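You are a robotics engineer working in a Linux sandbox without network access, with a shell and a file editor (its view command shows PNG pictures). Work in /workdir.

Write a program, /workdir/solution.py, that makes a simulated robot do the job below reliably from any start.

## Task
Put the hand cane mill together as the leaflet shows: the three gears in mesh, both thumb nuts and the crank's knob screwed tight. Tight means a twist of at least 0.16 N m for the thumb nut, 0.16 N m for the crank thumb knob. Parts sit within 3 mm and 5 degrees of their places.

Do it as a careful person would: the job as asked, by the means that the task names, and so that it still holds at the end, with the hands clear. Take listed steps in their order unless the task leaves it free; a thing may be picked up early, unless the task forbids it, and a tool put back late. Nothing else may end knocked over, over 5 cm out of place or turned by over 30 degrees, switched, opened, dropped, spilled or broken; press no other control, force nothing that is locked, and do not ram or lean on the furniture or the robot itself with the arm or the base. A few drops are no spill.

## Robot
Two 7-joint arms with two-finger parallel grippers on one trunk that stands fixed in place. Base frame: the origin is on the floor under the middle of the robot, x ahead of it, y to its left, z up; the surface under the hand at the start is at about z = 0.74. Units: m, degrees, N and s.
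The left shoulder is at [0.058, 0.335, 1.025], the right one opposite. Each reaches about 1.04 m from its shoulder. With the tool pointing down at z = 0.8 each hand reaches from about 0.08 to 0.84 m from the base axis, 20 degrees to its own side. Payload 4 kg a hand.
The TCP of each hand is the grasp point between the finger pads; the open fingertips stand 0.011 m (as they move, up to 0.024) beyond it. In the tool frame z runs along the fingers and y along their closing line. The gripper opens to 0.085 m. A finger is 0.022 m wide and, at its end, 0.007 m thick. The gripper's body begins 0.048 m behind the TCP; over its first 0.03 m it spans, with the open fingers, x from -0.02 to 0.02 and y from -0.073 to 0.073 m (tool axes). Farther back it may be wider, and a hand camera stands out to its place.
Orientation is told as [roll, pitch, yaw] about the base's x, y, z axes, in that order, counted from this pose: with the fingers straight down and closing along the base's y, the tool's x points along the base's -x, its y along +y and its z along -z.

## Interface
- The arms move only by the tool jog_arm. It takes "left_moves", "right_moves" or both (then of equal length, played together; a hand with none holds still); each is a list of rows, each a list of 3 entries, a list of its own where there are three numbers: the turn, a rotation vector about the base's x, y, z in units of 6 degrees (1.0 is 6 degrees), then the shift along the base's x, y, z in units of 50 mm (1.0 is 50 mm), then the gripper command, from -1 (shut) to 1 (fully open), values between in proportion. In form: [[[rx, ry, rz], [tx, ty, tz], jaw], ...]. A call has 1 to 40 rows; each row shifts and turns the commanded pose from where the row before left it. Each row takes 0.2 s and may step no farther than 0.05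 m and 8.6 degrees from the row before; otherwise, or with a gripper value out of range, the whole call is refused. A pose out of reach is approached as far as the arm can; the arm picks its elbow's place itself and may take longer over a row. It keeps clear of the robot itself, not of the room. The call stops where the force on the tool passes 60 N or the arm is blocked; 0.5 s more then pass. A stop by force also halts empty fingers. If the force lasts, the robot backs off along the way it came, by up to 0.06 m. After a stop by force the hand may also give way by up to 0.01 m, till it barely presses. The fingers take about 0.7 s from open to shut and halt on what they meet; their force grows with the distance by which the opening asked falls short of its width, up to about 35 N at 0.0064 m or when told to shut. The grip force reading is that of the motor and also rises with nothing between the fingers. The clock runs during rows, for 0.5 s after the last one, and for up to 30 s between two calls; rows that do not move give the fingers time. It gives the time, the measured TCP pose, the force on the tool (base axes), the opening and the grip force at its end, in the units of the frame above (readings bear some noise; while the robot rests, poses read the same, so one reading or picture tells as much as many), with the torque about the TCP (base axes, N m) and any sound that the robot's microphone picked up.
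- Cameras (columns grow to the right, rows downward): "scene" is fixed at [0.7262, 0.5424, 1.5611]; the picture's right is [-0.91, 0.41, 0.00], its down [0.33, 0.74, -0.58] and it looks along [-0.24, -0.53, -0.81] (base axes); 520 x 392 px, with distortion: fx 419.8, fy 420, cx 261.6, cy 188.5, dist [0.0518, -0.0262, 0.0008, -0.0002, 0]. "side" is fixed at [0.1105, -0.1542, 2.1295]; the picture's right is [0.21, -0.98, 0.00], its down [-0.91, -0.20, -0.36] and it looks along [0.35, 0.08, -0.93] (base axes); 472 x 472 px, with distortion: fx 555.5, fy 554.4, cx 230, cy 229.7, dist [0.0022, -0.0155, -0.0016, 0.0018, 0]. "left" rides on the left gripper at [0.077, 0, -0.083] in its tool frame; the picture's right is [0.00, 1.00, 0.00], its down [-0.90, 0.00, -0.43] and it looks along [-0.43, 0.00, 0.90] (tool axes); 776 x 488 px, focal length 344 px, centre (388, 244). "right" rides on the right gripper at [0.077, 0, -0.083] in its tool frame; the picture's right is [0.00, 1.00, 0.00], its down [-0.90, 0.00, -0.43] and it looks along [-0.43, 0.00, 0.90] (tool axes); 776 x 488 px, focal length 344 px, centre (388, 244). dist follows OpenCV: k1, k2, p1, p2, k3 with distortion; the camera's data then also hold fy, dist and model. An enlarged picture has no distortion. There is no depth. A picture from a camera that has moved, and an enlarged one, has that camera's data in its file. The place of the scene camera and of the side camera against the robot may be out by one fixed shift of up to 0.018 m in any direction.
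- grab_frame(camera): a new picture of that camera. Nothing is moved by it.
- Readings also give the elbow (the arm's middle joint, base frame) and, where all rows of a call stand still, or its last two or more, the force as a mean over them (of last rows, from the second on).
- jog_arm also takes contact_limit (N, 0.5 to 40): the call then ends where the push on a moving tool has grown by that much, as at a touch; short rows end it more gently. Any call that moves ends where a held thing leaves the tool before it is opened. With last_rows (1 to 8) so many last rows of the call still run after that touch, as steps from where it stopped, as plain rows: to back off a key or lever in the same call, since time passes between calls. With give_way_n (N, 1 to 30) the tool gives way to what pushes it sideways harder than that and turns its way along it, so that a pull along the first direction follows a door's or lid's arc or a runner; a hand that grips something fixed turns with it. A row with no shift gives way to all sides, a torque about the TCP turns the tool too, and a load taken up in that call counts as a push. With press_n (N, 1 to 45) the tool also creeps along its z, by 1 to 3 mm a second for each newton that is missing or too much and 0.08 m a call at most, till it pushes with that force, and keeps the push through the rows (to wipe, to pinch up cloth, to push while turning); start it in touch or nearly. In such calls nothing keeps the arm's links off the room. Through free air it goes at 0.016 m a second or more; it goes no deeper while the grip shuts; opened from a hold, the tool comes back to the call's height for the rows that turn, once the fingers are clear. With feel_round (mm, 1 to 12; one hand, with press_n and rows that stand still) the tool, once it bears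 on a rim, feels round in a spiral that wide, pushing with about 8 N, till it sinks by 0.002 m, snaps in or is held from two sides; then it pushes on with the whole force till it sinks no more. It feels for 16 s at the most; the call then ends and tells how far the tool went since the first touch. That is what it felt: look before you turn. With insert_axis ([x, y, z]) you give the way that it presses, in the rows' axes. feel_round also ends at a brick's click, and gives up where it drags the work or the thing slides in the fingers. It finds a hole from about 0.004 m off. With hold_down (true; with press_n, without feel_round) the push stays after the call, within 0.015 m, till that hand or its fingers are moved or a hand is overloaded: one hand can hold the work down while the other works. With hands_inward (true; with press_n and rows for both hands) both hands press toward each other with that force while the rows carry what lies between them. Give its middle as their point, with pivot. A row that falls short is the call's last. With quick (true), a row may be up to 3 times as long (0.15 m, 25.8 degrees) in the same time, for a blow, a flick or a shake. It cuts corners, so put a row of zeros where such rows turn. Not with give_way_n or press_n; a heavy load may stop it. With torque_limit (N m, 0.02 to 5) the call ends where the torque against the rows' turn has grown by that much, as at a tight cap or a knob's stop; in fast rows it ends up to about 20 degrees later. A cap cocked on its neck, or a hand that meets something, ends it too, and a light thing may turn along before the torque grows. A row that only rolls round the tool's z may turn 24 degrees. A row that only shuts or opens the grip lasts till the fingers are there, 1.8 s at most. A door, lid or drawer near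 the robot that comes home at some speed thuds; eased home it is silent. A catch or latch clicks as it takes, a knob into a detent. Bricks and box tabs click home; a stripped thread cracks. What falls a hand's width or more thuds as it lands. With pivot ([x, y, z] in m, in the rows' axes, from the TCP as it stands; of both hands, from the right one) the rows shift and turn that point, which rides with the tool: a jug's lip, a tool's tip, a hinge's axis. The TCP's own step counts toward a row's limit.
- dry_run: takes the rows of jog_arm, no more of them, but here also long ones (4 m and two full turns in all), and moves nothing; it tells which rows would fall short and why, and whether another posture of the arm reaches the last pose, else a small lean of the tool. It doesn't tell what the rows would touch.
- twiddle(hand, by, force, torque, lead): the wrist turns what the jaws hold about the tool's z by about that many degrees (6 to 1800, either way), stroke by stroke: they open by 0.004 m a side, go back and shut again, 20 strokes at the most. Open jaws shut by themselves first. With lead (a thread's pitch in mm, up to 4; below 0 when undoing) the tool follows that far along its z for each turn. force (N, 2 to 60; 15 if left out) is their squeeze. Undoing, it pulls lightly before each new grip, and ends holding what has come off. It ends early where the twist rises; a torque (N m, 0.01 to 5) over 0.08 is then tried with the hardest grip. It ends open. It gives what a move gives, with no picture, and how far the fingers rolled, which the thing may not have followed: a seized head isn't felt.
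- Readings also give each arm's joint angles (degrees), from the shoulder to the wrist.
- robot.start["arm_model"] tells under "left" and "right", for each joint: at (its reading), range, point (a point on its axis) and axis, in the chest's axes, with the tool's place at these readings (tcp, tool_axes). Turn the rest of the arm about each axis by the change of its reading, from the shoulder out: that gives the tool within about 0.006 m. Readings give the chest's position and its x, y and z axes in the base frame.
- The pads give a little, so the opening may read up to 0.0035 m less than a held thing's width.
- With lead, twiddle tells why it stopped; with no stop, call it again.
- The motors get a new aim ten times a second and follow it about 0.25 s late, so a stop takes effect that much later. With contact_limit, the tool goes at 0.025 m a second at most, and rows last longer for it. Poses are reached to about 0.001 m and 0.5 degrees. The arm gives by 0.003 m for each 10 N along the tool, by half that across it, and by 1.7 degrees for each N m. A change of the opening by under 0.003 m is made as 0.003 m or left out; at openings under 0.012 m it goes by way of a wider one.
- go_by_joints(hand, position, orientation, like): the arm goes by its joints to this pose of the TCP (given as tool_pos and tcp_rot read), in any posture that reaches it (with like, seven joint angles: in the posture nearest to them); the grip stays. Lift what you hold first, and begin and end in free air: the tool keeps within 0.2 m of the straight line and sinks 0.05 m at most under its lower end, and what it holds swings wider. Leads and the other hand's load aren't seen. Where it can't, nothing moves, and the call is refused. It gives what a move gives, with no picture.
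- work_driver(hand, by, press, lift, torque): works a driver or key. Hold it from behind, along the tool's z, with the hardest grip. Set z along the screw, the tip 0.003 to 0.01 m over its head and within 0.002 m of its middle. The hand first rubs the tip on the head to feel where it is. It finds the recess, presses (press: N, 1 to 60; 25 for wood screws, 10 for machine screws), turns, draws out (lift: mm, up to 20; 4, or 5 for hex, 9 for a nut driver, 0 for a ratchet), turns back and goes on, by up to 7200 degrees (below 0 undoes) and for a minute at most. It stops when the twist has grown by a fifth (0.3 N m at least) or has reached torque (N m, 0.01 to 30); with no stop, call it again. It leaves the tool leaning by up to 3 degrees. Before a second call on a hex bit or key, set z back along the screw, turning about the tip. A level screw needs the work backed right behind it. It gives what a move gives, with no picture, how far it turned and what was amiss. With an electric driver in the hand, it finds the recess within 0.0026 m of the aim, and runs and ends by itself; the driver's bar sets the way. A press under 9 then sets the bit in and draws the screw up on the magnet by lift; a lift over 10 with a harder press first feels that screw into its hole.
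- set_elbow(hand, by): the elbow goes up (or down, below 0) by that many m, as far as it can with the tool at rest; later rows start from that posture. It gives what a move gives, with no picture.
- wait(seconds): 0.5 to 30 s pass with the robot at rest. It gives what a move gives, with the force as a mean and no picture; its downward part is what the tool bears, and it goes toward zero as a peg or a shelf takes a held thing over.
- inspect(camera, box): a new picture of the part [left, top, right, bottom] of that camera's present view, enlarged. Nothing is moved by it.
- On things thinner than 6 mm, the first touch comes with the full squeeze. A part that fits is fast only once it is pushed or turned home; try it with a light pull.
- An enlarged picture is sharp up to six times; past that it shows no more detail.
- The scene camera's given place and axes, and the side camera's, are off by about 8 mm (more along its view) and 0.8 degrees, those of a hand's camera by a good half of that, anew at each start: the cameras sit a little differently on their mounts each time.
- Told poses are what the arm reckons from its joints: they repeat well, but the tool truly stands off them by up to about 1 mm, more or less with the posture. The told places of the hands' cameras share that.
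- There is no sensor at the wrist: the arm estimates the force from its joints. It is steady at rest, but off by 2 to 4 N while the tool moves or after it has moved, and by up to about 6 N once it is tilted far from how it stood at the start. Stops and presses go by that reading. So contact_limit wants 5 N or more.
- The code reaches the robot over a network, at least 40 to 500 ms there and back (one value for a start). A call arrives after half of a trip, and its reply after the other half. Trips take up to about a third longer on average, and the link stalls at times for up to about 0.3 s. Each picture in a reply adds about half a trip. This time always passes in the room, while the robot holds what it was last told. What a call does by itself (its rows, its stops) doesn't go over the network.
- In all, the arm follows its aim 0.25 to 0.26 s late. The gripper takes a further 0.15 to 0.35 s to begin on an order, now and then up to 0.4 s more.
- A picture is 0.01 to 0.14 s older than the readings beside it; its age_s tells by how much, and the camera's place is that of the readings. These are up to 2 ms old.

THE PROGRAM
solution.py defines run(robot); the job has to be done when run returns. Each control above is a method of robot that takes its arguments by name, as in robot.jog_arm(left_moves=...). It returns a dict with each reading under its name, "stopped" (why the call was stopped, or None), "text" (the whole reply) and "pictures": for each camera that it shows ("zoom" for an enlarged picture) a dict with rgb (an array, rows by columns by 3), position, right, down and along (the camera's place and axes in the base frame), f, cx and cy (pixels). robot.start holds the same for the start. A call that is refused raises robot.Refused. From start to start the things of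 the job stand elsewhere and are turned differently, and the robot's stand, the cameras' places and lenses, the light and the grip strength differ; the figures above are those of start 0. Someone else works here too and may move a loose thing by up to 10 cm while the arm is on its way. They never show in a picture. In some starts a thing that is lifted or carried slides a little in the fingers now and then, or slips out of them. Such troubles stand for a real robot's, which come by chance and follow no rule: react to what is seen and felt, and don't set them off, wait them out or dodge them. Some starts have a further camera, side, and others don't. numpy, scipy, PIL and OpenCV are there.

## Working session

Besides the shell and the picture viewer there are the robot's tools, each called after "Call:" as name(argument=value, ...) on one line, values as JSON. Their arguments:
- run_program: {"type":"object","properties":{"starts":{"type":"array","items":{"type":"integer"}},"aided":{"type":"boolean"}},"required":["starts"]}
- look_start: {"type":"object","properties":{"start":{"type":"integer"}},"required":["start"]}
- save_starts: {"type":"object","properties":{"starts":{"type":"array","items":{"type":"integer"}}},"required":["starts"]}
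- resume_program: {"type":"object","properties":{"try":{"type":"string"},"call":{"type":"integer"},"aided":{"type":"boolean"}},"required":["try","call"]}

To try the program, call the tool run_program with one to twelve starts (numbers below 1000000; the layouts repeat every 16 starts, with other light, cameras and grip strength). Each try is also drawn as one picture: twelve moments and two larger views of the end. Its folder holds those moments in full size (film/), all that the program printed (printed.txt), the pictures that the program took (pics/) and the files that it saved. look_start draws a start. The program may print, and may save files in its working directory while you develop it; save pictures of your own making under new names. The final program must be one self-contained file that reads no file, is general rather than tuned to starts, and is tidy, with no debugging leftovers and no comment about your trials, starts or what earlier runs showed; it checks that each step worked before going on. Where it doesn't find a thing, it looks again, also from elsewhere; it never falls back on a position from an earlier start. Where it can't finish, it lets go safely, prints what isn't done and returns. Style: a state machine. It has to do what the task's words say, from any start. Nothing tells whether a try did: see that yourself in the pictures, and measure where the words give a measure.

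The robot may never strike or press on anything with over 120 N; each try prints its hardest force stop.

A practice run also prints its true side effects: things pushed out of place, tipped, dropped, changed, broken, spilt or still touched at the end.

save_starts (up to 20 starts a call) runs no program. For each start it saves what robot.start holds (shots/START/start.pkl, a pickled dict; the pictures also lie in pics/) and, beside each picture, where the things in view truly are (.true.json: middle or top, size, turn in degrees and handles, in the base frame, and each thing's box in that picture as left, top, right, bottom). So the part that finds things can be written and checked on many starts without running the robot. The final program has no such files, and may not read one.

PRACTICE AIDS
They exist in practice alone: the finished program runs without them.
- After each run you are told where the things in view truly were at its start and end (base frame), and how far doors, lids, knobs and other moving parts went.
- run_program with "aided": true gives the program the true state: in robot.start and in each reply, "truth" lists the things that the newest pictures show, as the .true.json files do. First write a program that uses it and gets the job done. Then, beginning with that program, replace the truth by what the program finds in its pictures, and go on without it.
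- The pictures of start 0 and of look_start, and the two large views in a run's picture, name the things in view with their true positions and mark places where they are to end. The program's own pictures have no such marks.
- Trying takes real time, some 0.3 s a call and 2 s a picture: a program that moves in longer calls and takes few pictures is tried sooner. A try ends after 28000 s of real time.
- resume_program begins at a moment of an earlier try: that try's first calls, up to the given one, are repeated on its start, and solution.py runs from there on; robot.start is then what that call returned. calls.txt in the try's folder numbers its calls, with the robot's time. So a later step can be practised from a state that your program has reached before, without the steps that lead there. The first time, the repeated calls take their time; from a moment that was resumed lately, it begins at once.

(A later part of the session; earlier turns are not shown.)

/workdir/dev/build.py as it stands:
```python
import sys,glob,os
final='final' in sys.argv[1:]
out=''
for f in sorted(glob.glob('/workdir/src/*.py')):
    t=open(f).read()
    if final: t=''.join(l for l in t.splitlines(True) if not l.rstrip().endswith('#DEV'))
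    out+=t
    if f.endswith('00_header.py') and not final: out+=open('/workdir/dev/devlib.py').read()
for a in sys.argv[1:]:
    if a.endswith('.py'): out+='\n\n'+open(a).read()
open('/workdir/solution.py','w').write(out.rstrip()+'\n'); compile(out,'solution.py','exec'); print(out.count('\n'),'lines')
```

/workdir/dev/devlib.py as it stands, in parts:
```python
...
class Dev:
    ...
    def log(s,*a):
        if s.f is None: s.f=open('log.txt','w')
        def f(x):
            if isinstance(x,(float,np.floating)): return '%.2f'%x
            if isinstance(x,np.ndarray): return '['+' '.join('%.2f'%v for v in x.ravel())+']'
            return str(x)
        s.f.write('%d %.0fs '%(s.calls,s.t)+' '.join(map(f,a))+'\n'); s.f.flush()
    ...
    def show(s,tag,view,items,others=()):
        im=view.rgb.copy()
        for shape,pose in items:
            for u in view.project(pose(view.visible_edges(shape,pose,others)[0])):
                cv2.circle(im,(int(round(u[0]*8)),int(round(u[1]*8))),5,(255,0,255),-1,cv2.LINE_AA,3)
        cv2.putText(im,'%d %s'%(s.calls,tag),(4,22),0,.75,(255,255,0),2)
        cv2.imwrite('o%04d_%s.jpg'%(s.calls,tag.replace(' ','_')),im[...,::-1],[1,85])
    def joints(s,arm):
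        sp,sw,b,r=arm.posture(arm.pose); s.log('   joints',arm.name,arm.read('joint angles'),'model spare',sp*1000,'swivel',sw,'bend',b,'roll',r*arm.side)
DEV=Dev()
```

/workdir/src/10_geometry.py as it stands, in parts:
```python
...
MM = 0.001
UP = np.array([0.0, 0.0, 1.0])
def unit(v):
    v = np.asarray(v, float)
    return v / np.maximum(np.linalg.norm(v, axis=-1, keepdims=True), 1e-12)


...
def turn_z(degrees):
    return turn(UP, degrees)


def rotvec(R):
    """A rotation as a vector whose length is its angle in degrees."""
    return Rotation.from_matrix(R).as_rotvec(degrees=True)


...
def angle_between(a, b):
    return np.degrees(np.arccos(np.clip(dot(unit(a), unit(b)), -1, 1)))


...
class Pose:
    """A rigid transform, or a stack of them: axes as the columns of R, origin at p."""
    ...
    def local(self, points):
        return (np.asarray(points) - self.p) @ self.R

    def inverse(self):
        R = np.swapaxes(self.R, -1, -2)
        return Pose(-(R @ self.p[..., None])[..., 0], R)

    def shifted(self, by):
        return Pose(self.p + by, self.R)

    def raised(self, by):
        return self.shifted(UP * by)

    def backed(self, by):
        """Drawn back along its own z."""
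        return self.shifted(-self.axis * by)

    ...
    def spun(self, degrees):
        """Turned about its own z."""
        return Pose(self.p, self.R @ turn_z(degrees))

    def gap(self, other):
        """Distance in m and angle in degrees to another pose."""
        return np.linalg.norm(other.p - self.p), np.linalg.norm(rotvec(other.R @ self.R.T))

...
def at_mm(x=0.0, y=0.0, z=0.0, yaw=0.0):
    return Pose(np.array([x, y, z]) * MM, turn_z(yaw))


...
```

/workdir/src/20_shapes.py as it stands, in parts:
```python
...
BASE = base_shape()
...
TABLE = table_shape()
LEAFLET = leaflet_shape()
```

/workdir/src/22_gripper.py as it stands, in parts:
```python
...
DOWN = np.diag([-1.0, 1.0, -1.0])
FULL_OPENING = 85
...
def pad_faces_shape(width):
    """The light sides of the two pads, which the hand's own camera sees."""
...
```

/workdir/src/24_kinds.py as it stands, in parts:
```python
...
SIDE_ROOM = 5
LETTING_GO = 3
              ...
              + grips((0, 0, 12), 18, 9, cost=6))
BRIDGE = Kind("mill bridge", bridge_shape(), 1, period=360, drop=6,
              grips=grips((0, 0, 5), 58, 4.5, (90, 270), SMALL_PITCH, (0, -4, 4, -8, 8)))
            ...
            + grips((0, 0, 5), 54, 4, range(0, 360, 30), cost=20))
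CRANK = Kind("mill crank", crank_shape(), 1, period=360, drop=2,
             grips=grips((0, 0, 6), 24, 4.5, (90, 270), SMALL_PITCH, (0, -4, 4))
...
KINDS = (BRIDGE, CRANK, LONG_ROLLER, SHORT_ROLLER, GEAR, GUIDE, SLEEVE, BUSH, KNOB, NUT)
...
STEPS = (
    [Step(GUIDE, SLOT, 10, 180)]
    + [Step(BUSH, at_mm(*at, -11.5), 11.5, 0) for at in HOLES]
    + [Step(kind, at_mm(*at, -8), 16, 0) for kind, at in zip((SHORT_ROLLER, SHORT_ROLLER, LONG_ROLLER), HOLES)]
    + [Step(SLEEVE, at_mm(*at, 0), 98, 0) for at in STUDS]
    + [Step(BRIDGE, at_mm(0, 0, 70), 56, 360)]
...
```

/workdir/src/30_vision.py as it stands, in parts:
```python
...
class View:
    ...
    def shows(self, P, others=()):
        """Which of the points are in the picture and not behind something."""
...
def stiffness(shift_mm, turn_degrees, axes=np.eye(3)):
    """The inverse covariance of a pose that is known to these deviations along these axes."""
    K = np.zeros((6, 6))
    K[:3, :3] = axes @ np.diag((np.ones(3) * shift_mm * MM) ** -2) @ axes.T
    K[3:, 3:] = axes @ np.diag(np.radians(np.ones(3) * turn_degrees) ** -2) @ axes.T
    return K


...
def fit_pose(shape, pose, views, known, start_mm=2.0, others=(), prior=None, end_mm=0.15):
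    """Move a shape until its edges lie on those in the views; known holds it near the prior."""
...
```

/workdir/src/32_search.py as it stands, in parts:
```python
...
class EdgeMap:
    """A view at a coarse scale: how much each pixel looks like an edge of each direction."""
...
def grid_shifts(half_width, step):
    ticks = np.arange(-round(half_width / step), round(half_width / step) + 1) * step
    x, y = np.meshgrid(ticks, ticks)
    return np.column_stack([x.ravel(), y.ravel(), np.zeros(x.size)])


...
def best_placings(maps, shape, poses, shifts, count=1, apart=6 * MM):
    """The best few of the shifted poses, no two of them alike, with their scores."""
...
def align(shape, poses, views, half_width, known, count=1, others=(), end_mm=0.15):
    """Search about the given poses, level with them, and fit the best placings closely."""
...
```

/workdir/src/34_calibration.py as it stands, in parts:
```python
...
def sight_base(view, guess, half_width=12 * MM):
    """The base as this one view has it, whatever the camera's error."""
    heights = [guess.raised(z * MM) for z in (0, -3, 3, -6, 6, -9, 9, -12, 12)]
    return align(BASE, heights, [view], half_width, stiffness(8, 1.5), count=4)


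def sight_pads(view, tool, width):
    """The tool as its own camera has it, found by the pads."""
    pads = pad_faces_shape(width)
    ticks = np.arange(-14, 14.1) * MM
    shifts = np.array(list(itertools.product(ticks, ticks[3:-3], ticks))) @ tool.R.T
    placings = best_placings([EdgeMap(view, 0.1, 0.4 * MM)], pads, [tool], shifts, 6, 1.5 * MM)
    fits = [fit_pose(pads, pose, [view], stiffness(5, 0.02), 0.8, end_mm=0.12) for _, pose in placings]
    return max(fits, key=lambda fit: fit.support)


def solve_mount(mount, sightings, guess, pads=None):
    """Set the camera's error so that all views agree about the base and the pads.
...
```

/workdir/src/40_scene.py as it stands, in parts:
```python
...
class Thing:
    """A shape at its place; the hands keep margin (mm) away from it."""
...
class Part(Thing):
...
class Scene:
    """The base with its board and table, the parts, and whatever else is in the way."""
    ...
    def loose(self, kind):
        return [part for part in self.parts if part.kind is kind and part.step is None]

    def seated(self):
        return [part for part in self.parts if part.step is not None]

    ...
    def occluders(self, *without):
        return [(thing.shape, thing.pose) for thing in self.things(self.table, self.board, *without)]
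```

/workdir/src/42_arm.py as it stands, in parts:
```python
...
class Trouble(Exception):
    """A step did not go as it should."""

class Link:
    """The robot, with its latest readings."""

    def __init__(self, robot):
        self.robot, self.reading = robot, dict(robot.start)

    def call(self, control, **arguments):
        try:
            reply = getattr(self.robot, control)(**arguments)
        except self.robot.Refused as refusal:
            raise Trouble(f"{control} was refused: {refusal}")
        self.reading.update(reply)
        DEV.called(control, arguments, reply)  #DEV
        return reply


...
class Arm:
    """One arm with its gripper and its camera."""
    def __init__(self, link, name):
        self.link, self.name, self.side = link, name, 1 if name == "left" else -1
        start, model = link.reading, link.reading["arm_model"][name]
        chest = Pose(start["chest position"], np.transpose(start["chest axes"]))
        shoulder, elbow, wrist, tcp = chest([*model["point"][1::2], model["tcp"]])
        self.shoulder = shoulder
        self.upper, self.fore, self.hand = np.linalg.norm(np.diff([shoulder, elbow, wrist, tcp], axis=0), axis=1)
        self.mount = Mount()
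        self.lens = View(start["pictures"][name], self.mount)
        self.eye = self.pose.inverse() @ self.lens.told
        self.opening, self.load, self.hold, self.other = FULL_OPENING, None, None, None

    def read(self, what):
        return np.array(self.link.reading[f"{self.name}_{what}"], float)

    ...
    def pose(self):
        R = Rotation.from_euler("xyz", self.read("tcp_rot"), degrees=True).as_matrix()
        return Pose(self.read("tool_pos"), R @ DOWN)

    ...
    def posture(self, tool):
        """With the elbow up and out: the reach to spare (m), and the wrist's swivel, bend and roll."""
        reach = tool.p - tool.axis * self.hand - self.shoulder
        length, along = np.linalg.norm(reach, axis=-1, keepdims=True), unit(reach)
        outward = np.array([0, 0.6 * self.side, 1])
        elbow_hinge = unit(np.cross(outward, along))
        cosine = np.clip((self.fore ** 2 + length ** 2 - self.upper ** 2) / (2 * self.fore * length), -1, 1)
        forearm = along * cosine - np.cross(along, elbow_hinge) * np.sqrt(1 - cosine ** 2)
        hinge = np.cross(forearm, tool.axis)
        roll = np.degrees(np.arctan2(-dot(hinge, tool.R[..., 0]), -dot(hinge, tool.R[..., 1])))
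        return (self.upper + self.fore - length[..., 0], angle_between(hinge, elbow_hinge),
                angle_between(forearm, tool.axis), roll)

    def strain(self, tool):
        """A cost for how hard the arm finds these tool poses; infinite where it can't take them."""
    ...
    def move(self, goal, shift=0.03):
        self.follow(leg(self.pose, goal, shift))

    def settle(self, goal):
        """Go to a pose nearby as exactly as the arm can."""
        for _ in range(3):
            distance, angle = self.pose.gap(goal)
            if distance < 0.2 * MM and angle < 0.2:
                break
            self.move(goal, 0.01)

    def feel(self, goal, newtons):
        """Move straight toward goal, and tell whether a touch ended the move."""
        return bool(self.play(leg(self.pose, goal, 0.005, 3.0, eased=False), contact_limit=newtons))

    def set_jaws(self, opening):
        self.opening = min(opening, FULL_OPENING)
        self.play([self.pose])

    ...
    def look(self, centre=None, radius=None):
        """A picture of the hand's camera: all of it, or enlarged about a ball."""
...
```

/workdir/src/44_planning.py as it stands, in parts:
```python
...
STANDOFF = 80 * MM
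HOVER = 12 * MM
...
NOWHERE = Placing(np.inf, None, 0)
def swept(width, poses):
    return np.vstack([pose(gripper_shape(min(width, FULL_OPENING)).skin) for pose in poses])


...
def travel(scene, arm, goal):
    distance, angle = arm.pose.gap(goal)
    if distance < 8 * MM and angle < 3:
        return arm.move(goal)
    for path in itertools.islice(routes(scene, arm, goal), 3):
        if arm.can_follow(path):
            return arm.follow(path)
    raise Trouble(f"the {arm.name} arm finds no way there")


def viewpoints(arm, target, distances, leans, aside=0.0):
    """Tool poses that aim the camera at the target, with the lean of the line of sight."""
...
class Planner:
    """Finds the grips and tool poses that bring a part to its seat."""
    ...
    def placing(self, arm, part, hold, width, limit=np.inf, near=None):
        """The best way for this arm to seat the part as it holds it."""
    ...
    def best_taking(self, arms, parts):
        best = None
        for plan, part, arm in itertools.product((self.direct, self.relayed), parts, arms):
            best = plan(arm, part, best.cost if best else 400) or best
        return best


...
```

```bash
cd /workdir
python3 - <<'EOF'
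p='/workdir/src/42_arm.py'; s=open(p).read()
s=s.replace("outward = np.array([0, 0.6 * self.side, 1])","outward = np.array([0, 0.2 * self.side, 1])")
s=s.replace('''    def settle(self, goal):
        """Go to a pose nearby as exactly as the arm can."""
        for _ in range(3):
            distance, angle = self.pose.gap(goal)
            if distance < 0.2 * MM and angle < 0.2:
                break
            self.move(goal, 0.01)
''','''    def settle(self, goal, point, tolerance, tries=4):
        """Bring the tool to goal, until a point that rides with it is that near its place sideways."""
        for _ in range(tries):
            miss = point - self.pose(goal.local(point))
            if np.hypot(*miss[:2]) < tolerance and abs(miss[2]) < MM and self.pose.gap(goal)[1] < 0.5:
                break
            self.move(goal if self.pose.gap(goal)[1] > 0.4 else self.pose.shifted(0.7 * miss), 0.02)
''')
open(p,'w').write(s)
p='/workdir/src/34_calibration.py'; s=open(p).read()
s=s.replace("    pads = pad_faces_shape(width)\n","    pads, view.blockers = pad_faces_shape(width), []\n")
open(p,'w').write(s)
EOF
cat > src/50_survey.py <<'EOF'
# ---------------------------------------------------------------- getting to know the room

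TABLE_HEIGHT = 0.74
BASE_HEIGHT = 30 * MM
TALLEST_PART = 150 * MM


def parking_pose(arm):
    return Pose((0.40, 0.47 * arm.side, 1.04), turn_z(180 + 20 * arm.side) @ DOWN)


def park(scene, arm):
    if arm.pose.gap(parking_pose(arm))[0] > 0.03:
        travel(scene, arm, parking_pose(arm))


def go_to_best(scene, arm, tools, costs):
    """Take the cheapest of these tool poses that is free and can be reached."""
    costs = costs + arm.strain(tools) + 0.04 * angle_between(tools.R[..., 0], arm.pose.R[:, 0])
    things, failures = scene.things(arm.load) + [arm.other.body], 0
    for k in np.argsort(costs)[:min(np.isfinite(costs).sum(), 300)]:
        P = swept(arm.width, [tools[k]])
        if failures < 3 and all(thing.distance(P) > 22 * MM for thing in things):
            try:
                return travel(scene, arm, tools[k])
            except NoWay:
                failures += 1
    raise NoWay(f"the {arm.name} camera finds no place to look from")


def look_down(scene, arm, spot, height=0.33):
    """A whole picture from about straight above a spot."""
    tools = viewpoints(arm, spot, (height, height + 0.05), (0, 15, 30))
    cameras = tools @ arm.eye
    go_to_best(scene, arm, tools, 2 * angle_between(cameras.axis, -UP) + 100 * (cameras.p[:, 2] - spot[2]))
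    return arm.look()


def unexplored(base):
    """The scene before the parts are known: nothing may come as low as the tallest of them."""
    scene = Scene(base)
    scene.clutter = [Thing(TABLE, base.raised(TALLEST_PART), 5), Thing(LEAFLET, base @ at_mm(162, 0, -30), 5)]
    return scene


def find_base(arms):
    """Look over the table until the base shows."""
    left, right = arms
    scene = unexplored(Pose((0.75, 0, TABLE_HEIGHT + BASE_HEIGHT)))
    for arm, x, y in ((right, 0.62, -0.17), (right, 0.70, -0.40), (left, 0.62, 0.20), (right, 0.40, -0.17)):
        park(scene, arm.other)
        view = look_down(scene, arm, np.array([x, y, TABLE_HEIGHT]), 0.42)
        poses = [Pose((x, y, scene.base.p[2]), turn_z(yaw)) for yaw in range(-180, 180, 3)]
        placings = best_placings([EdgeMap(view, 0.4, 2.5 * MM)], BASE, poses, grid_shifts(0.24, 0.005), 3, 0.03)
        fit = max((sight_base(view, pose) for _, pose in placings), key=lambda fit: fit.support)
        DEV.log('base', fit.support, fit.pose.p * 1000, fit.pose.yaw)  #DEV
        if fit.support > 0.4:
            return Pose((*fit.pose.p[:2], scene.base.p[2]), turn_z(fit.pose.yaw))
    raise Trouble("the mill's base is nowhere to be seen")


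def calibrate(scene, arm):
    """Learn how the hand's camera truly sits, and return the base as this arm has it."""
    arm.set_jaws(55)
    view = arm.look(arm.pose((0.011, 0, -0.004)), 0.034)
    pads = sight_pads(view, arm.pose, float(arm.read("gripper_width")) / MM)
    anchor = (view, pads.pose, arm.pose) if pads.support > 0.5 else None
    DEV.log('pads', arm.name, pads.support, arm.pose.local(pads.pose.p) * 1000)  #DEV
    arm.set_jaws(FULL_OPENING)
    target = scene.base.raised(0.02).p
    tools = viewpoints(arm, target, (0.28, 0.33), (0, 15, 30, 45), aside=-6)
    costs, sightings = 150 * np.linalg.norm(tools.p - target, axis=1), []
    for _ in range(6):
        go_to_best(scene, arm, tools, costs)
        view = arm.look(target, 0.115)
        fit = sight_base(view, scene.base)
        costs = costs + 1.5 * np.maximum(35 - angle_between(tools.axis, arm.pose.axis), 0)
        costs = costs + 0.3 * np.maximum(50 - angle_between(tools.R[..., 1], arm.pose.R[:, 1]), 0)
        if fit.support > 0.45:
            sightings.append((view, fit.pose))
        DEV.log('calib view', fit.support, fit.pose.p * 1000, fit.pose.yaw, fit.pose.tilt); DEV.show('calib', view, [(BASE, fit.pose)])  #DEV
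        if len(sightings) >= (3 if anchor else 5):
            base, discord = solve_mount(arm.mount, sightings, scene.base, anchor)
            DEV.log('calib', arm.name, 'mount', arm.mount.error.p * 1000, rotvec(arm.mount.error.R), 'base', base.p * 1000, base.yaw, 'discord', discord)  #DEV
            if discord < 3:
                return base
            arm.mount.error, sightings = Pose(), []
    raise Trouble(f"the {arm.name} camera can't be calibrated")


def survey(scene, arm):
    """Pictures from above of this arm's side of the table."""
    views = []
    for k, y in enumerate((0, -0.22, -0.44) if arm.side < 0 else (0.22, 0.44)):
        for x in (-0.24, -0.04, 0.16)[::1 if k % 2 else -1]:
            views.append(look_down(scene, arm, scene.base((x, y, -BASE_HEIGHT))))
    return views


EOF
python3 - <<'EOF'
p='/workdir/src/42_arm.py'; s=open(p).read()
s=s.replace('''class Link:''','''class NoWay(Trouble):
    """An arm can't get where it should."""


class Link:''')
open(p,'w').write(s)
p='/workdir/src/44_planning.py'; s=open(p).read()
s=s.replace('raise Trouble(f"the {arm.name} arm finds no way there")','raise NoWay(f"the {arm.name} arm finds no way there")')
open(p,'w').write(s)
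EOF
cat > src/60_job.py <<'EOF'
# ---------------------------------------------------------------- the job

class State(enum.Enum):
    EXPLORE = enum.auto()
    CHOOSE = enum.auto()
    TAKE = enum.auto()
    CARRY = enum.auto()
    PASS = enum.auto()
    AIM = enum.auto()
    INSERT = enum.auto()
    RELEASE = enum.auto()
    CHECK = enum.auto()
    FINISH = enum.auto()
    END = enum.auto()


class Job:
    """The state machine: each state's method does one thing and returns the next state."""

    def __init__(self, robot):
        self.link = Link(robot)
        self.arms = left, right = Arm(self.link, "left"), Arm(self.link, "right")
        left.other, right.other = right, left
        self.scene = self.step = self.planner = self.taking = self.placing = None
        self.arm = self.part = self.width = None

    def run(self, state=State.EXPLORE):
        while state is not State.END:
            DEV.enter(self, state)  #DEV
            try:
                state = getattr(self, state.name.lower())()
            except Trouble as trouble:
                DEV.log('TROUBLE', trouble)  #DEV
                state = State.END

    def explore(self):
        base, self.views = find_base(self.arms), []
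        for arm in self.arms[::-1]:
            scene = unexplored(base)
            park(scene, arm.other)
            seen = calibrate(scene, arm)
            base = seen if arm.side < 0 else base
            self.views += survey(unexplored(base), arm)
        self.scene = Scene(base)
        DEV.parts(self)  #DEV
        return State.CHOOSE

    def choose(self):
        done = [part.step for part in self.scene.seated()]
        self.step = next((step for step in STEPS if not any(step is other for other in done)), None)
        if self.step is None:
            return State.FINISH
        self.planner = Planner(self.scene, self.step, self.scene.base @ self.step.seat)
        self.taking = self.planner.best_taking(self.arms, self.scene.loose(self.step.kind))
        if self.taking is None:
            raise Trouble(f"no grip is found for the {self.step.kind.name}")
        self.arm, self.part = self.taking.arm, self.taking.part
        DEV.log('plan', self.step.kind.name, self.arm.name, 'cost', self.taking.cost, 'width', self.taking.grip.width, 'lean', angle_between((self.part.pose @ self.taking.grip.tool).axis, -UP), 'at', self.part.pose.p * 1000)  #DEV
        return State.TAKE

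    def grasp(self, arm, grip):
        """Come to the part, look at it closely and pinch it."""
        part = self.part
        arm.opening = grip.width + 2 * SIDE_ROOM
        arm.set_jaws(arm.opening)
        travel(self.scene, arm, (part.pose @ grip.tool).backed(STANDOFF))
        view = arm.look(part.middle, part.shape.radius * 1.2 + 8 * MM)
        fit = refit(part, [view], self.scene.occluders(part))
        DEV.log('refit', fit.support, (fit.pose.p - part.pose.p) * 1000, rotvec(fit.pose.R @ part.pose.R.T)); DEV.show('take', view, [(part.shape, fit.pose)])  #DEV
        if fit.support < 0.4:
            raise Trouble(f"the {part.kind.name} is not where it was")
        part.pose = fit.pose
        tool = part.pose @ grip.tool
        arm.move(tool.backed(35 * MM))
        arm.settle(tool.backed(35 * MM), tool.backed(35 * MM).p, 0.6 * MM, 2)
        touched = arm.feel(tool, 10)
        DEV.log('at grip', touched, tool.local(arm.pose.p) * 1000, arm.read('ft_force'))  #DEV
        arm.set_jaws(0)
        DEV.log('shut', arm.read('gripper_width') * 1000, arm.read('grip_force'), tool.local(arm.pose.p) * 1000, arm.read('ft_force'))  #DEV
        if not -4.5 < arm.width - grip.width < 2.5:
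            raise Trouble(f"the {part.kind.name} is not between the fingers")
        self.width = grip.width
        arm.load = part
        arm.hold = (grip.hold @ grip.tool).inverse().inverse() @ arm.pose.inverse() @ part.pose
        arm.hold.p[1] = grip.hold.p[1]

    def take(self):
        arm = self.arm
        park(self.scene, arm.other)
        self.grasp(arm, self.taking.grip)
        arm.move(arm.pose.raised(30 * MM), 0.015)
        DEV.log('lifted', arm.read('gripper_width') * 1000, arm.read('ft_force'))  #DEV
        self.look_at_load()
        return State.CARRY

    def look_at_load(self):
        arm, part = self.arm, self.part
        view = arm.look(part.middle, part.shape.radius * 1.15 + 3 * MM)
        fit = refit_held(part, arm.pose, view)
        DEV.log('hold', fit.support, (fit.pose.p - part.pose.p) @ arm.pose.R * 1000, rotvec(fit.pose.R @ part.pose.R.T) @ arm.pose.R); DEV.show('hold', view, [(part.shape, fit.pose)])  #DEV
        if fit.support > 0.35:
            part.pose, arm.hold = fit.pose, arm.pose.inverse() @ fit.pose

    def carry(self):
        arm = self.arm
        self.placing = self.planner.placing(arm, self.part, arm.hold, self.width)
        DEV.log('placing', self.placing.cost, self.placing.drop * 1000)  #DEV
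        if self.placing is NOWHERE:
            return State.PASS
        travel(self.scene, arm, self.placing.tool.raised(self.step.entry * MM + HOVER))
        DEV.joints(arm)  #DEV
        return State.AIM

    def aim(self):
        arm, step = self.arm, self.step
        self.look_at_load()
        view = arm.look((self.scene.base @ step.seat).raised(step.entry * MM / 2).p, 0.07)
        fit = fit_pose(self.scene.mill(), self.scene.base, [view], stiffness(2, 0.03), 2.0,
                       [(self.part.shape, self.part.pose)])
        DEV.log('mill', fit.support, (fit.pose.p - self.scene.base.p) * 1000); DEV.show('mill', view, [(self.scene.mill(), fit.pose)], [(self.part.shape, self.part.pose)])  #DEV
        planner = Planner(self.scene, step, self.scene.base @ step.seat)
        self.placing = planner.placing(arm, self.part, arm.hold, self.width, near=arm.pose)
        if self.placing is NOWHERE:
            raise Trouble("the part can't be seated as it is held")
        self.goal = self.placing.tool.shifted(fit.pose.p - self.scene.base.p)
        return State.INSERT

    def insert(self):
        arm, step = self.arm, self.step
        low = self.goal.raised(self.placing.drop - (0 if self.placing.drop else 1.5 * MM))
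        offsets = [np.zeros(3)] + [turn_z(a)[:, 0] * r * MM for r in (0.7, 1.4) for a in range(0, 360, 60)]
        for offset in offsets:
            above = self.goal.raised((step.entry + 3) * MM).shifted(offset)
            arm.move(above, 0.015)
            arm.settle(above, (above @ arm.hold).p, 0.35 * MM)
            before = arm.read('ft_force')  #DEV
            DEV.log('above', ((arm.pose @ arm.hold).p - (above @ arm.hold).p) * 1000, before)  #DEV
            touched = arm.feel(arm.pose.raised(low.p[2] - arm.pose.p[2]), 8)
            left = arm.pose.p[2] - self.goal.p[2]
            DEV.log('down', touched, offset * 1000, 'left', left * 1000, 'xy', (arm.pose.p - self.goal.p)[:2] * 1000, 'force', arm.read('ft_force') - before)  #DEV
            if left < self.placing.drop + 2.5 * MM:
                return State.RELEASE
        raise Trouble("the part won't go in")

    def release(self):
        arm = self.arm
        arm.load = None
        arm.set_jaws(self.width + 2 * LETTING_GO + 1)
        arm.move(arm.pose.backed(STANDOFF), 0.02)
        return State.CHECK

    def check(self):
        arm, part = self.arm, self.part
        seat = self.scene.base @ self.step.seat
        part.pose = seat.spun(Pose(R=seat.R.T @ part.pose.R).yaw)
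        view = arm.look(part.middle, part.shape.radius * 1.2 + 25 * MM)
        mill = fit_pose(self.scene.mill(), self.scene.base, [view], stiffness(2, 0.03), 2.0, [(part.shape, part.pose)])
        shift = mill.pose.p - self.scene.base.p
        fit = fit_pose(part.shape, part.pose.shifted(shift), [view], stiffness((0.3, 0.3, 3), (1, 1, 5)), 2.0, self.scene.occluders(part))
        DEV.log('check', mill.support, fit.support, (fit.pose.p - shift - seat.p) * 1000, fit.pose.tilt, fit.pose.yaw); DEV.show('check', view, [(part.shape, fit.pose)], self.scene.occluders(part))  #DEV
        part.step = self.step
        return State.CHOOSE

    def finish(self):
        for arm in self.arms:
            park(self.scene, arm)
        return State.END


def run(robot):
    Job(robot).run()
EOF
cat > src/46_looking.py <<'EOF'
# ---------------------------------------------------------------- looking at a part closely

def refit(part, views, others):
    """The part's pose in these views, near where it is thought to be."""
    spins = (0, -4, 4, -8, 8) if part.kind.period else (0,)
    poses = [part.pose.spun(spin) for spin in spins]
    return align(part.shape, poses, views, 6 * MM, stiffness((4, 4, 1), (1, 1, 10)), 2, others)


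def refit_held(part, tool, view):
    """The pose of a part between the pads, where it may have slid or swung."""
    closing = tool.R[:, 1]
    across = unit(np.cross(closing, part.pose.axis))
    known = stiffness((2, 0.4, 2), (0.7, 4, 5), np.column_stack([across, closing, np.cross(across, closing)]))
    return fit_pose(part.shape, part.pose, [view], known, 1.5)


EOF
cat >> dev/devlib.py <<'EOF'
def _enter(job,state):
    DEV.log('==',state.name,'cpu %.0f'%(time.process_time()-DEV.t0))
    if state.name in('CHOOSE','AIM','TIGHTEN') and job.scene: DEV.save(job,state)
    if state.name=='CHOOSE' and job.scene and len(job.scene.seated())>=DEV.stop: raise SystemExit
def _save(job,state):
    P=lambda p: None if p is None else (p.p,p.R)
    idx=lambda st: None if st is None else [k for k,x in enumerate(STEPS) if x is st][0]
    d=dict(state=state.name,base=P(job.scene.base),parts=[(p.kind.name,P(p.pose),idx(p.step)) for p in job.scene.parts],
      arms=[dict(mount=P(a.mount.error),opening=a.opening,load=None if a.load is None else job.scene.parts.index(a.load),hold=P(a.hold)) for a in job.arms],
      step=idx(job.step),arm=job.arm and job.arms.index(job.arm),part=job.part and (job.scene.parts.index(job.part) if job.part in job.scene.parts else None),width=job.width,reading={k:v for k,v in job.link.reading.items() if k not in('pictures','truth','text')},
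      clutter=[(t.shape is LEAFLET,P(t.pose)) for t in job.scene.clutter])
    pickle.dump(d,open('s%04d.pkl'%DEV.calls,'wb'))
def _parts(job):
    sc=job.scene; sc.clutter=[Thing(LEAFLET,sc.base@at_mm(162,0,-30),5)]; K={k.name:k for k in KINDS}
    pickle.dump(dict(views=[(cv2.imencode('.png',v.rgb)[1],v.told.p,v.told.R,v.f,v.centre,v.mount.error.p,v.mount.error.R,v.blockers[0][1].p,v.blockers[0][1].R) for v in job.views],base=(sc.base.p,sc.base.R),truth=list(DEV.truth.values())),open('survey.pkl','wb'))
    for t in DEV.truth.values():
        k=K[t['name']]; yaw=t['yaw']+{'mill bridge':90,'mill crank':90}.get(k.name,0); R=turn_z(yaw)
        if t['tilt']>5: DEV.log('odd',t['name'],t['tilt'])
        sc.parts.append(Part(k,Pose(np.array(t['centre'])-R@k.shape.middle,R)))
    DEV.log('parts',len(sc.parts))
DEV.enter,DEV.save,DEV.parts,DEV.stop=_enter,_save,_parts,99


EOF
cat > dev/x2.py <<'EOF'
def run(robot):
    DEV.stop=10
    try: Job(robot).run()
    except SystemExit: pass
EOF
python3 dev/build.py dev/x2.py; grep -A17 -E "^--- " truth_all.txt | awk '/^---/{printf "\n%s: ",$2} /guide/{printf "guide %s %s ",$3,$4} $0!~/^---/ && $(NF-2)!=0 && NF>5 {printf "| %s %s tilt %s ",$1,$2,$(NF-2)}'
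```

```text
1822 lines

0: guide [0.668, 0.07, 
1: | bronze bush tilt 180 guide [0.718, 0.07, | thumb nut tilt 13 
2: guide [0.618, 0.02, | long roller tilt 90 
3: guide [0.618, 0.07, | short roller tilt 90 | thumb nut tilt 13 
4: guide [0.618, 0.02, 
5: | bronze bush tilt 180 guide [0.618, 0.02, 
6: | brass gear tilt 15 guide [0.618, 0.02, 
7: | brass gear tilt 11 guide [0.618, -0.08, | short roller tilt 90 
8: guide [0.618, 0.02, 
9: | brass gear tilt 12 | brass gear tilt 13 guide [0.618, 0.02, | short roller tilt 90 | thumb nut tilt 41 
10: guide [0.668, 0.07, | short roller tilt 90 
11: | brass gear tilt 13 | bronze bush tilt 70 guide [0.618, 0.02, | short roller tilt 90 
12: | brass gear tilt 18 | bronze bush tilt 180 | bronze bush tilt 70 guide [0.668, 0.02, 
13: guide [0.618, 0.02, | long roller tilt 90 | short roller tilt 90 
14: | brass gear tilt 15 | bronze bush tilt 180 guide [0.618, 0.02, | long roller tilt 90 | spacer sleeve tilt 90 
15: guide [0.668, 0.12, 
```

Call:
run_program(starts=[0,4,15], aided=true)

```text
start 0: the program ran to its end; ended at 164 s after 93 calls; force stops 0; side effects: cm guide is still touched; picture: runs/008_start0/film.png
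truly, at the start (base frame, m): bronze bush middle [0.491, 0.281, 0.75], turned 171.0 degrees; long roller middle [0.831, 0.286, 0.807], turned 102.0 degrees; brass gear middle [0.446, -0.266, 0.751], turned 167.0 degrees; bronze bush middle [0.536, 0.225, 0.758], turned 165.0 degrees; short roller middle [0.722, 0.149, 0.803], turned -92.0 degrees; brass gear middle [0.413, -0.378, 0.751], turned -174.0 degrees; bronze bush middle [0.589, 0.093, 0.758], turned 178.0 degrees; short roller middle [0.73, 0.084, 0.803], turned -178.0 degrees; brass gear middle [0.563, -0.481, 0.759], turned -90.0 degrees; cane guide middle [0.668, 0.07, 0.779], turned -90.0 degrees; mill bridge middle [0.768, -0.395, 0.761], turned -90.0 degrees; spacer sleeve middle [0.779, 0.166, 0.783], turned -54.0 degrees; spacer sleeve middle [0.651, 0.131, 0.783], turned -176.0 degrees; mill crank middle [0.663, -0.349, 0.776], turned -90.0 degrees; thumb nut middle [0.526, 0.102, 0.755], turned 97.0 degrees; thumb nut middle [0.551, -0.291, 0.755], turned 53.0 degrees
truly, at the end (base frame, m): bronze bush middle [0.491, 0.281, 0.75], turned 171.0 degrees; long roller middle [0.831, 0.286, 0.807], turned 102.0 degrees; brass gear middle [0.446, -0.266, 0.751], turned 167.0 degrees; bronze bush middle [0.536, 0.225, 0.758], turned 165.0 degrees; short roller middle [0.722, 0.149, 0.803], turned -92.0 degrees; brass gear middle [0.413, -0.378, 0.751], turned -174.0 degrees; bronze bush middle [0.589, 0.093, 0.758], turned 178.0 degrees; short roller middle [0.73, 0.084, 0.803], turned -178.0 degrees; brass gear middle [0.563, -0.481, 0.759], turned -90.0 degrees; cane guide middle [0.709, -0.083, 0.823], turned 138.0 degrees; mill bridge middle [0.768, -0.395, 0.761], turned -90.0 degrees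; spacer sleeve middle [0.779, 0.166, 0.783], turned -54.0 degrees; spacer sleeve middle [0.651, 0.131, 0.783], turned -176.0 degrees; mill crank middle [0.663, -0.349, 0.776], turned -90.0 degrees; thumb nut middle [0.526, 0.102, 0.755], turned 97.0 degrees; thumb nut middle [0.551, -0.291, 0.755], turned 53.0 degrees

start 4: the program ran to its end; ended at 303 s after 211 calls; force stops 0; side effects: cm bush2 is still touched; picture: runs/008_start4/film.png
truly, at the start (base frame, m): bronze bush middle [0.337, 0.132, 0.75], turned 36.0 degrees; long roller middle [0.661, 0.083, 0.815], turned -108.0 degrees; brass gear middle [0.477, -0.21, 0.759], turned -16.0 degrees; bronze bush middle [0.393, 0.117, 0.75], turned -69.0 degrees; short roller middle [0.791, 0.207, 0.795], turned -32.0 degrees; brass gear middle [0.417, -0.417, 0.751], turned 158.0 degrees; bronze bush middle [0.507, -0.041, 0.758], turned 92.0 degrees; short roller middle [0.718, 0.0, 0.804], turned -90.0 degrees; brass gear middle [0.536, -0.523, 0.759], turned 155.0 degrees; cane guide middle [0.618, 0.02, 0.779], turned -90.0 degrees; mill bridge middle [0.718, -0.445, 0.761], turned -90.0 degrees; spacer sleeve middle [0.601, 0.184, 0.783], turned 76.0 degrees; spacer sleeve middle [0.582, 0.105, 0.783], turned 57.0 degrees; mill crank middle [0.586, -0.394, 0.776], turned -16.0 degrees; thumb nut middle [0.374, -0.068, 0.747], turned -178.0 degrees; thumb nut middle [0.495, 0.032, 0.755], turned -11.0 degrees
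truly, at the end (base frame, m): bronze bush middle [0.61, -0.211, 0.768], turned -46.0 degrees; long roller middle [0.661, 0.083, 0.815], turned -108.0 degrees; brass gear middle [0.477, -0.21, 0.759], turned -15.0 degrees; bronze bush middle [0.393, 0.117, 0.75], turned -69.0 degrees; short roller middle [0.791, 0.207, 0.795], turned -32.0 degrees; brass gear middle [0.417, -0.417, 0.751], turned 158.0 degrees; bronze bush middle [0.611, -0.151, 0.78], turned 73.0 degrees; short roller middle [0.718, 0.0, 0.804], turned -90.0 degrees; brass gear middle [0.536, -0.523, 0.759], turned 155.0 degrees; cane guide middle [0.659, -0.13, 0.801], turned 139.0 degrees; mill bridge middle [0.718, -0.445, 0.761], turned -90.0 degrees; spacer sleeve middle [0.601, 0.184, 0.783], turned 77.0 degrees; spacer sleeve middle [0.582, 0.105, 0.783], turned 57.0 degrees; mill crank middle [0.586, -0.394, 0.776], turned -16.0 degrees; thumb nut middle [0.374, -0.068, 0.747], turned -178.0 degrees; thumb nut middle [0.495, 0.032, 0.755], turned -11.0 degrees

start 15: the program ran to its end; ended at 218 s after 160 calls; force stops 0; side effects: cm guide is still touched; picture: runs/008_start15/film.png
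truly, at the start (base frame, m): bronze bush middle [0.49, 0.216, 0.75], turned -53.0 degrees; long roller middle [0.838, 0.243, 0.807], turned 59.0 degrees; brass gear middle [0.529, -0.179, 0.759], turned 25.0 degrees; bronze bush middle [0.542, 0.226, 0.758], turned 101.0 degrees; short roller middle [0.69, 0.187, 0.803], turned -62.0 degrees; brass gear middle [0.572, -0.412, 0.759], turned 37.0 degrees; bronze bush middle [0.512, 0.14, 0.758], turned -64.0 degrees; short roller middle [0.736, 0.071, 0.803], turned 58.0 degrees; brass gear middle [0.454, -0.313, 0.751], turned -150.0 degrees; cane guide middle [0.668, 0.12, 0.779], turned -90.0 degrees; mill bridge middle [0.768, -0.345, 0.761], turned -90.0 degrees; spacer sleeve middle [0.636, 0.27, 0.783], turned -120.0 degrees; spacer sleeve middle [0.753, 0.208, 0.783], turned 126.0 degrees; mill crank middle [0.663, -0.299, 0.776], turned -90.0 degrees; thumb nut middle [0.625, 0.133, 0.755], turned 6.0 degrees; thumb nut middle [0.475, -0.08, 0.747], turned 26.0 degrees
truly, at the end (base frame, m): bronze bush middle [0.49, 0.216, 0.75], turned -53.0 degrees; long roller middle [0.838, 0.243, 0.807], turned 59.0 degrees; brass gear middle [0.529, -0.179, 0.759], turned 25.0 degrees; bronze bush middle [0.542, 0.226, 0.758], turned 101.0 degrees; short roller middle [0.69, 0.187, 0.803], turned -62.0 degrees; brass gear middle [0.572, -0.412, 0.759], turned 37.0 degrees; bronze bush middle [0.512, 0.14, 0.758], turned -64.0 degrees; short roller middle [0.736, 0.071, 0.803], turned 58.0 degrees; brass gear middle [0.454, -0.313, 0.751], turned -150.0 degrees; cane guide middle [0.707, -0.029, 0.81], turned -40.0 degrees; mill bridge middle [0.768, -0.345, 0.761], turned -90.0 degrees; spacer sleeve middle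 [0.636, 0.27, 0.783], turned -120.0 degrees; spacer sleeve middle [0.753, 0.208, 0.783], turned 126.0 degrees; mill crank middle [0.663, -0.299, 0.776], turned -90.0 degrees; thumb nut middle [0.625, 0.133, 0.755], turned 6.0 degrees; thumb nut middle [0.475, -0.08, 0.747], turned 26.0 degrees
```

```bash
cd /workdir; cut -c1-200 runs/008_start4/log.txt | head -90; echo; tail -12 runs/008_start0/log.txt | cut -c1-200; echo; grep -E "calib |pads|down|hold|mill|TROU" runs/008_start15/log.txt | cut -c1-170
```

```text
0 0s == EXPLORE cpu 1
6 17s base 0.63 [624.79 -183.01 774.93] -0.05
8 21s pads right 0.74 [-1.65 0.84 -5.63]
12 25s calib view 0.82 [625.56 -182.17 775.24] 0.11 0.24
15 29s calib view 0.79 [629.75 -183.51 774.10] 0.09 0.30
18 38s calib view 0.80 [625.03 -176.30 773.74] 0.07 0.12
18 38s calib right mount [-0.78 -4.08 4.44] [-0.10 -0.13 -0.27] base [627.63 -179.99 770.15] 0.35 discord 0.60
49 75s pads left 0.77 [-0.30 -1.01 -3.78]
53 83s calib view 0.76 [626.89 -176.48 772.88] 0.05 0.44
56 86s calib view 0.74 [623.97 -178.86 772.47] 0.09 0.15
59 92s calib view 0.74 [629.61 -176.57 769.13] 0.29 0.21
59 92s calib left mount [0.70 -1.87 3.28] [0.02 0.27 0.29] base [627.05 -179.99 769.61] -0.20 discord 1.09
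77 116s parts 16
77 116s == CHOOSE cpu 5
77 116s plan cane guide right cost 3.58 width 6 lean 0.00 at [618.00 20.00 748.00]
77 116s == TAKE cpu 6
83 129s refit 0.93 [-1.14 0.14 0.21] [0.10 -0.01 0.19]
86 134s at grip False [-0.22 0.16 0.70] [0.00 0.10 -0.30]
87 136s shut 6.10 [36.30] [-0.22 0.36 0.70] [0.70 0.10 0.20]
88 137s lifted 6.10 [-0.10 -1.20 -0.90]
89 137s hold 0.85 [-0.97 -0.02 0.65] [-0.50 -0.73 -1.20]
89 137s == CARRY cpu 7
89 137s placing 2.39 0.00
92 148s    joints right [12.50 52.90 -14.30 58.70 12.70 68.70 -67.20] model spare 91.73 swivel 11.77 bend 68.87 roll -67.32
92 148s == AIM cpu 7
93 148s hold 0.82 [0.49 0.81 1.03] [0.57 -0.19 0.59]
94 148s mill 0.68 [0.32 -0.31 -0.65]
94 148s == INSERT cpu 7
99 154s above [0.49 0.94 -0.25] [-0.10 0.50 -0.80]
100 155s down False [0.00 0.00 0.00] left -0.56 xy [-0.12 0.58] force [-0.50 -0.70 0.80]
100 155s == RELEASE cpu 7
102 158s == CHECK cpu 7
103 158s check 0.71 0.78 [0.85 0.33 1.29] 0.93 139.22
103 158s == CHOOSE cpu 7
103 158s plan bronze bush right cost 6.17 width 28 lean 0.00 at [337.00 132.00 740.25]
103 158s == TAKE cpu 15
107 174s refit 0.89 [-0.73 0.27 0.12] [-0.07 0.18 2.53]
110 179s at grip False [-0.96 0.62 -0.62] [-0.60 0.10 -1.40]
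111 180s shut 28.10 [37.60] [-0.73 0.64 -0.72] [-0.80 0.00 -1.40]
112 182s lifted 28.10 [0.10 -0.50 -2.00]
113 182s hold 0.77 [-0.09 -0.91 0.62] [0.10 0.09 -0.08]
113 182s == CARRY cpu 15
113 182s placing 6.20 5.00
115 189s    joints right [1.00 48.90 -20.40 78.90 18.60 55.20 -40.20] model spare 164.36 swivel 13.40 bend 54.53 roll -37.12
115 189s == AIM cpu 16
116 189s hold 0.86 [0.24 1.49 -0.46] [0.13 -0.27 2.54]
117 189s mill 0.70 [0.35 -0.01 -0.20]
117 189s == INSERT cpu 16
122 195s above [-0.19 1.03 -0.35] [0.30 -0.20 -1.30]
123 196s down False [0.00 0.00 0.00] left 5.26 xy [0.19 0.54] force [-1.20 0.20 0.80]
123 196s == RELEASE cpu 16
125 200s == CHECK cpu 16
126 200s check 0.80 0.84 [-0.03 0.39 -0.54] 0.45 -44.47
126 200s == CHOOSE cpu 16
126 200s plan bronze bush right cost 5.24 width 28 lean 0.00 at [507.00 -41.00 748.25]
126 200s == TAKE cpu 24
130 214s refit 0.93 [-0.62 0.31 -0.03] [-0.03 0.04 3.22]
134 220s at grip False [0.18 0.11 0.14] [-1.60 0.50 -1.20]
135 221s shut 27.40 [37.80] [0.50 0.49 -0.16] [-1.50 -0.20 -1.50]
136 222s lifted 27.40 [-0.20 -0.90 -1.80]
137 222s hold 0.85 [-0.10 -0.62 0.67] [0.25 -0.13 0.02]
137 222s == CARRY cpu 24
137 222s placing 5.29 5.00
139 227s    joints right [3.20 52.80 -30.00 74.60 27.90 59.30 -7.10] model spare 147.88 swivel 13.02 bend 56.49 roll 2.30
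139 227s == AIM cpu 24
140 227s hold 0.86 [0.28 0.56 -0.69] [0.12 -0.11 -0.30]
141 227s mill 0.69 [0.77 0.21 -0.01]
141 227s == INSERT cpu 24
143 230s above [-0.15 -0.13 0.41] [0.60 -0.40 -0.80]
144 231s    stopped jog_arm stopped in row 2 (right hand): the force on the tool changed by as much as was asked; the commanded pose now lies on the row's line, as far along as the tool got
144 231s down True [0.00 0.00 0.00] left 9.71 xy [0.19 -0.09] force [-0.30 0.90 -0.10]
149 236s above [-0.56 -0.13 0.61] [0.00 -0.50 -0.50]
150 238s    stopped jog_arm stopped in row 3 (right hand): the force on the tool changed by as much as was asked; the commanded pose now lies on the row's line, as far along as the tool got
150 238s down True [0.70 0.00 0.00] left 10.11 xy [0.29 0.11] force [0.20 0.20 -0.60]
155 242s above [0.20 -0.48 0.51] [-1.20 0.00 -0.50]
156 244s    stopped jog_arm stopped in row 3 (right hand): the force on the tool changed by as much as was asked; the commanded pose now lies on the row's line, as far along as the tool got
156 244s down True [0.35 0.61 0.00] left 10.11 xy [0.19 0.61] force [1.20 0.40 0.50]
159 247s above [0.05 -0.11 0.41] [-0.50 -0.90 -1.00]
160 248s down False [-0.35 0.61 0.00] left 9.71 xy [0.09 0.81] force [-2.30 -1.00 7.40]
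165 253s above [-0.47 0.01 -0.49] [-0.80 -0.10 -1.70]
166 254s down False [-0.70 0.00 0.00] left 9.81 xy [-1.01 0.21] force [-1.30 -1.60 7.00]
171 259s above [0.35 0.07 0.11] [-0.80 -0.80 -1.70]
172 260s    stopped jog_arm stopped in row 2 (right hand): the force on the tool changed by as much as was asked; the commanded pose now lies on the row's line, as far along as the tool got
172 260s down True [-0.35 -0.61 0.00] left 9.91 xy [0.09 -0.49] force [0.20 -0.10 0.70]
175 263s above [0.29 -0.04 0.81] [1.70 -0.10 -0.60]
176 265s    stopped jog_arm stopped in row 3 (right hand): the force on the tool changed by as much as was asked; the commanded pose now lies on the row's line, as far along as the tool got
176 265s down True [0.35 -0.61 0.00] left 10.31 xy [-0.01 -0.49] force [0.20 -0.50 -0.90]
181 271s above [-0.15 0.23 -1.09] [-0.20 -0.80 -2.10]
182 272s    stopped jog_arm stopped in row 2 (right hand): the force on the tool changed by as much as was asked; the commanded pose now lies on the row's line, as far along as the tool got
182 272s down True [1.40 0.00 0.00] left 11.51 xy [1.29 0.51] force [0.40 -0.10 1.20]

83 143s refit 0.95 [-0.93 -1.53 -0.14] [0.23 0.01 -0.04]
85 148s at grip False [1.24 0.93 0.65] [-1.10 -0.80 -1.20]
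86 149s shut 6.00 [33.80] [1.17 0.93 0.29] [-1.00 -0.70 -1.10]
87 151s lifted 6.00 [-0.70 -0.60 -2.30]
88 151s hold 0.71 [-0.65 -0.21 0.26] [-0.62 -0.36 -0.68]
88 151s == CARRY cpu 6
88 151s placing 16.54 0.00
91 162s    joints right [25.90 56.90 -11.80 54.70 34.70 65.70 -87.30] model spare 77.70 swivel 34.24 bend 66.33 roll -87.09
91 162s == AIM cpu 6
92 162s hold 0.74 [3.22 -0.09 0.62] [-0.69 0.07 1.79]
93 162s mill 0.75 [1.71 0.18 0.78]
93 162s TROUBLE the part can't be seated as it is held

8 21s pads right 0.71 [-2.50 -3.16 3.85]
12 26s calib view 0.75 [676.82 -76.04 764.80] 0.21 0.72
15 31s calib view 0.79 [680.24 -79.10 766.09] 0.37 0.26
18 38s calib view 0.84 [673.54 -75.42 766.17] 0.20 0.53
18 38s calib right mount [3.10 -1.67 -4.23] [-0.57 0.07 0.20] base [677.44 -79.22 769.79] 0.04 discord 1.11
49 76s pads left 0.86 [-1.69 -1.81 6.20]
53 83s calib view 0.71 [680.12 -79.41 762.39] 0.12 0.69
56 88s calib view 0.66 [679.61 -74.81 764.33] 0.10 0.34
59 96s calib view 0.74 [679.52 -84.09 762.93] 0.27 0.57
59 96s calib left mount [0.98 0.41 -6.11] [-0.37 0.43 0.04] base [677.27 -79.83 769.12] -0.01 discord 0.57
87 134s hold 0.83 [1.21 0.12 2.19] [-0.30 2.64 0.48]
90 140s hold 0.77 [1.23 0.37 -2.82] [-1.05 -1.94 0.63]
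91 140s mill 0.63 [0.17 -0.51 1.04]
97 147s down True [0.00 0.00 0.00] left 10.46 xy [-0.86 -0.27] force [-0.20 -0.20 0.60]
103 154s down True [0.70 0.00 0.00] left 10.46 xy [-0.26 -0.27] force [-0.10 -0.10 1.60]
109 160s down True [0.35 0.61 0.00] left 10.26 xy [-0.66 0.63] force [1.20 1.10 1.60]
113 165s down True [-0.35 0.61 0.00] left 10.26 xy [-0.46 -0.07] force [0.80 0.20 0.10]
119 173s down True [-0.70 0.00 0.00] left 10.46 xy [-1.16 -0.27] force [-1.20 0.90 1.10]
125 179s down True [-0.35 -0.61 0.00] left 10.26 xy [0.04 -0.77] force [0.80 0.10 1.80]
127 182s down True [0.35 -0.61 0.00] left 10.06 xy [0.14 -0.97] force [-0.20 -0.30 0.40]
133 188s down True [1.40 0.00 0.00] left 11.76 xy [1.04 0.53] force [-0.40 0.00 2.20]
139 195s down True [0.70 1.21 0.00] left 11.66 xy [1.24 0.53] force [0.90 0.00 -0.30]
145 201s down True [-0.70 1.21 0.00] left 10.26 xy [-1.06 0.63] force [0.10 0.90 1.60]
148 205s down True [-1.40 0.00 0.00] left 10.16 xy [-1.06 -0.17] force [0.30 0.10 1.60]
154 211s down True [-0.70 -1.21 0.00] left 10.06 xy [-0.46 -1.37] force [0.00 1.60 0.90]
160 218s down True [0.70 -1.21 0.00] left 9.76 xy [0.44 -1.97] force [0.80 0.00 -0.30]
160 218s TROUBLE the part won't go in
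```

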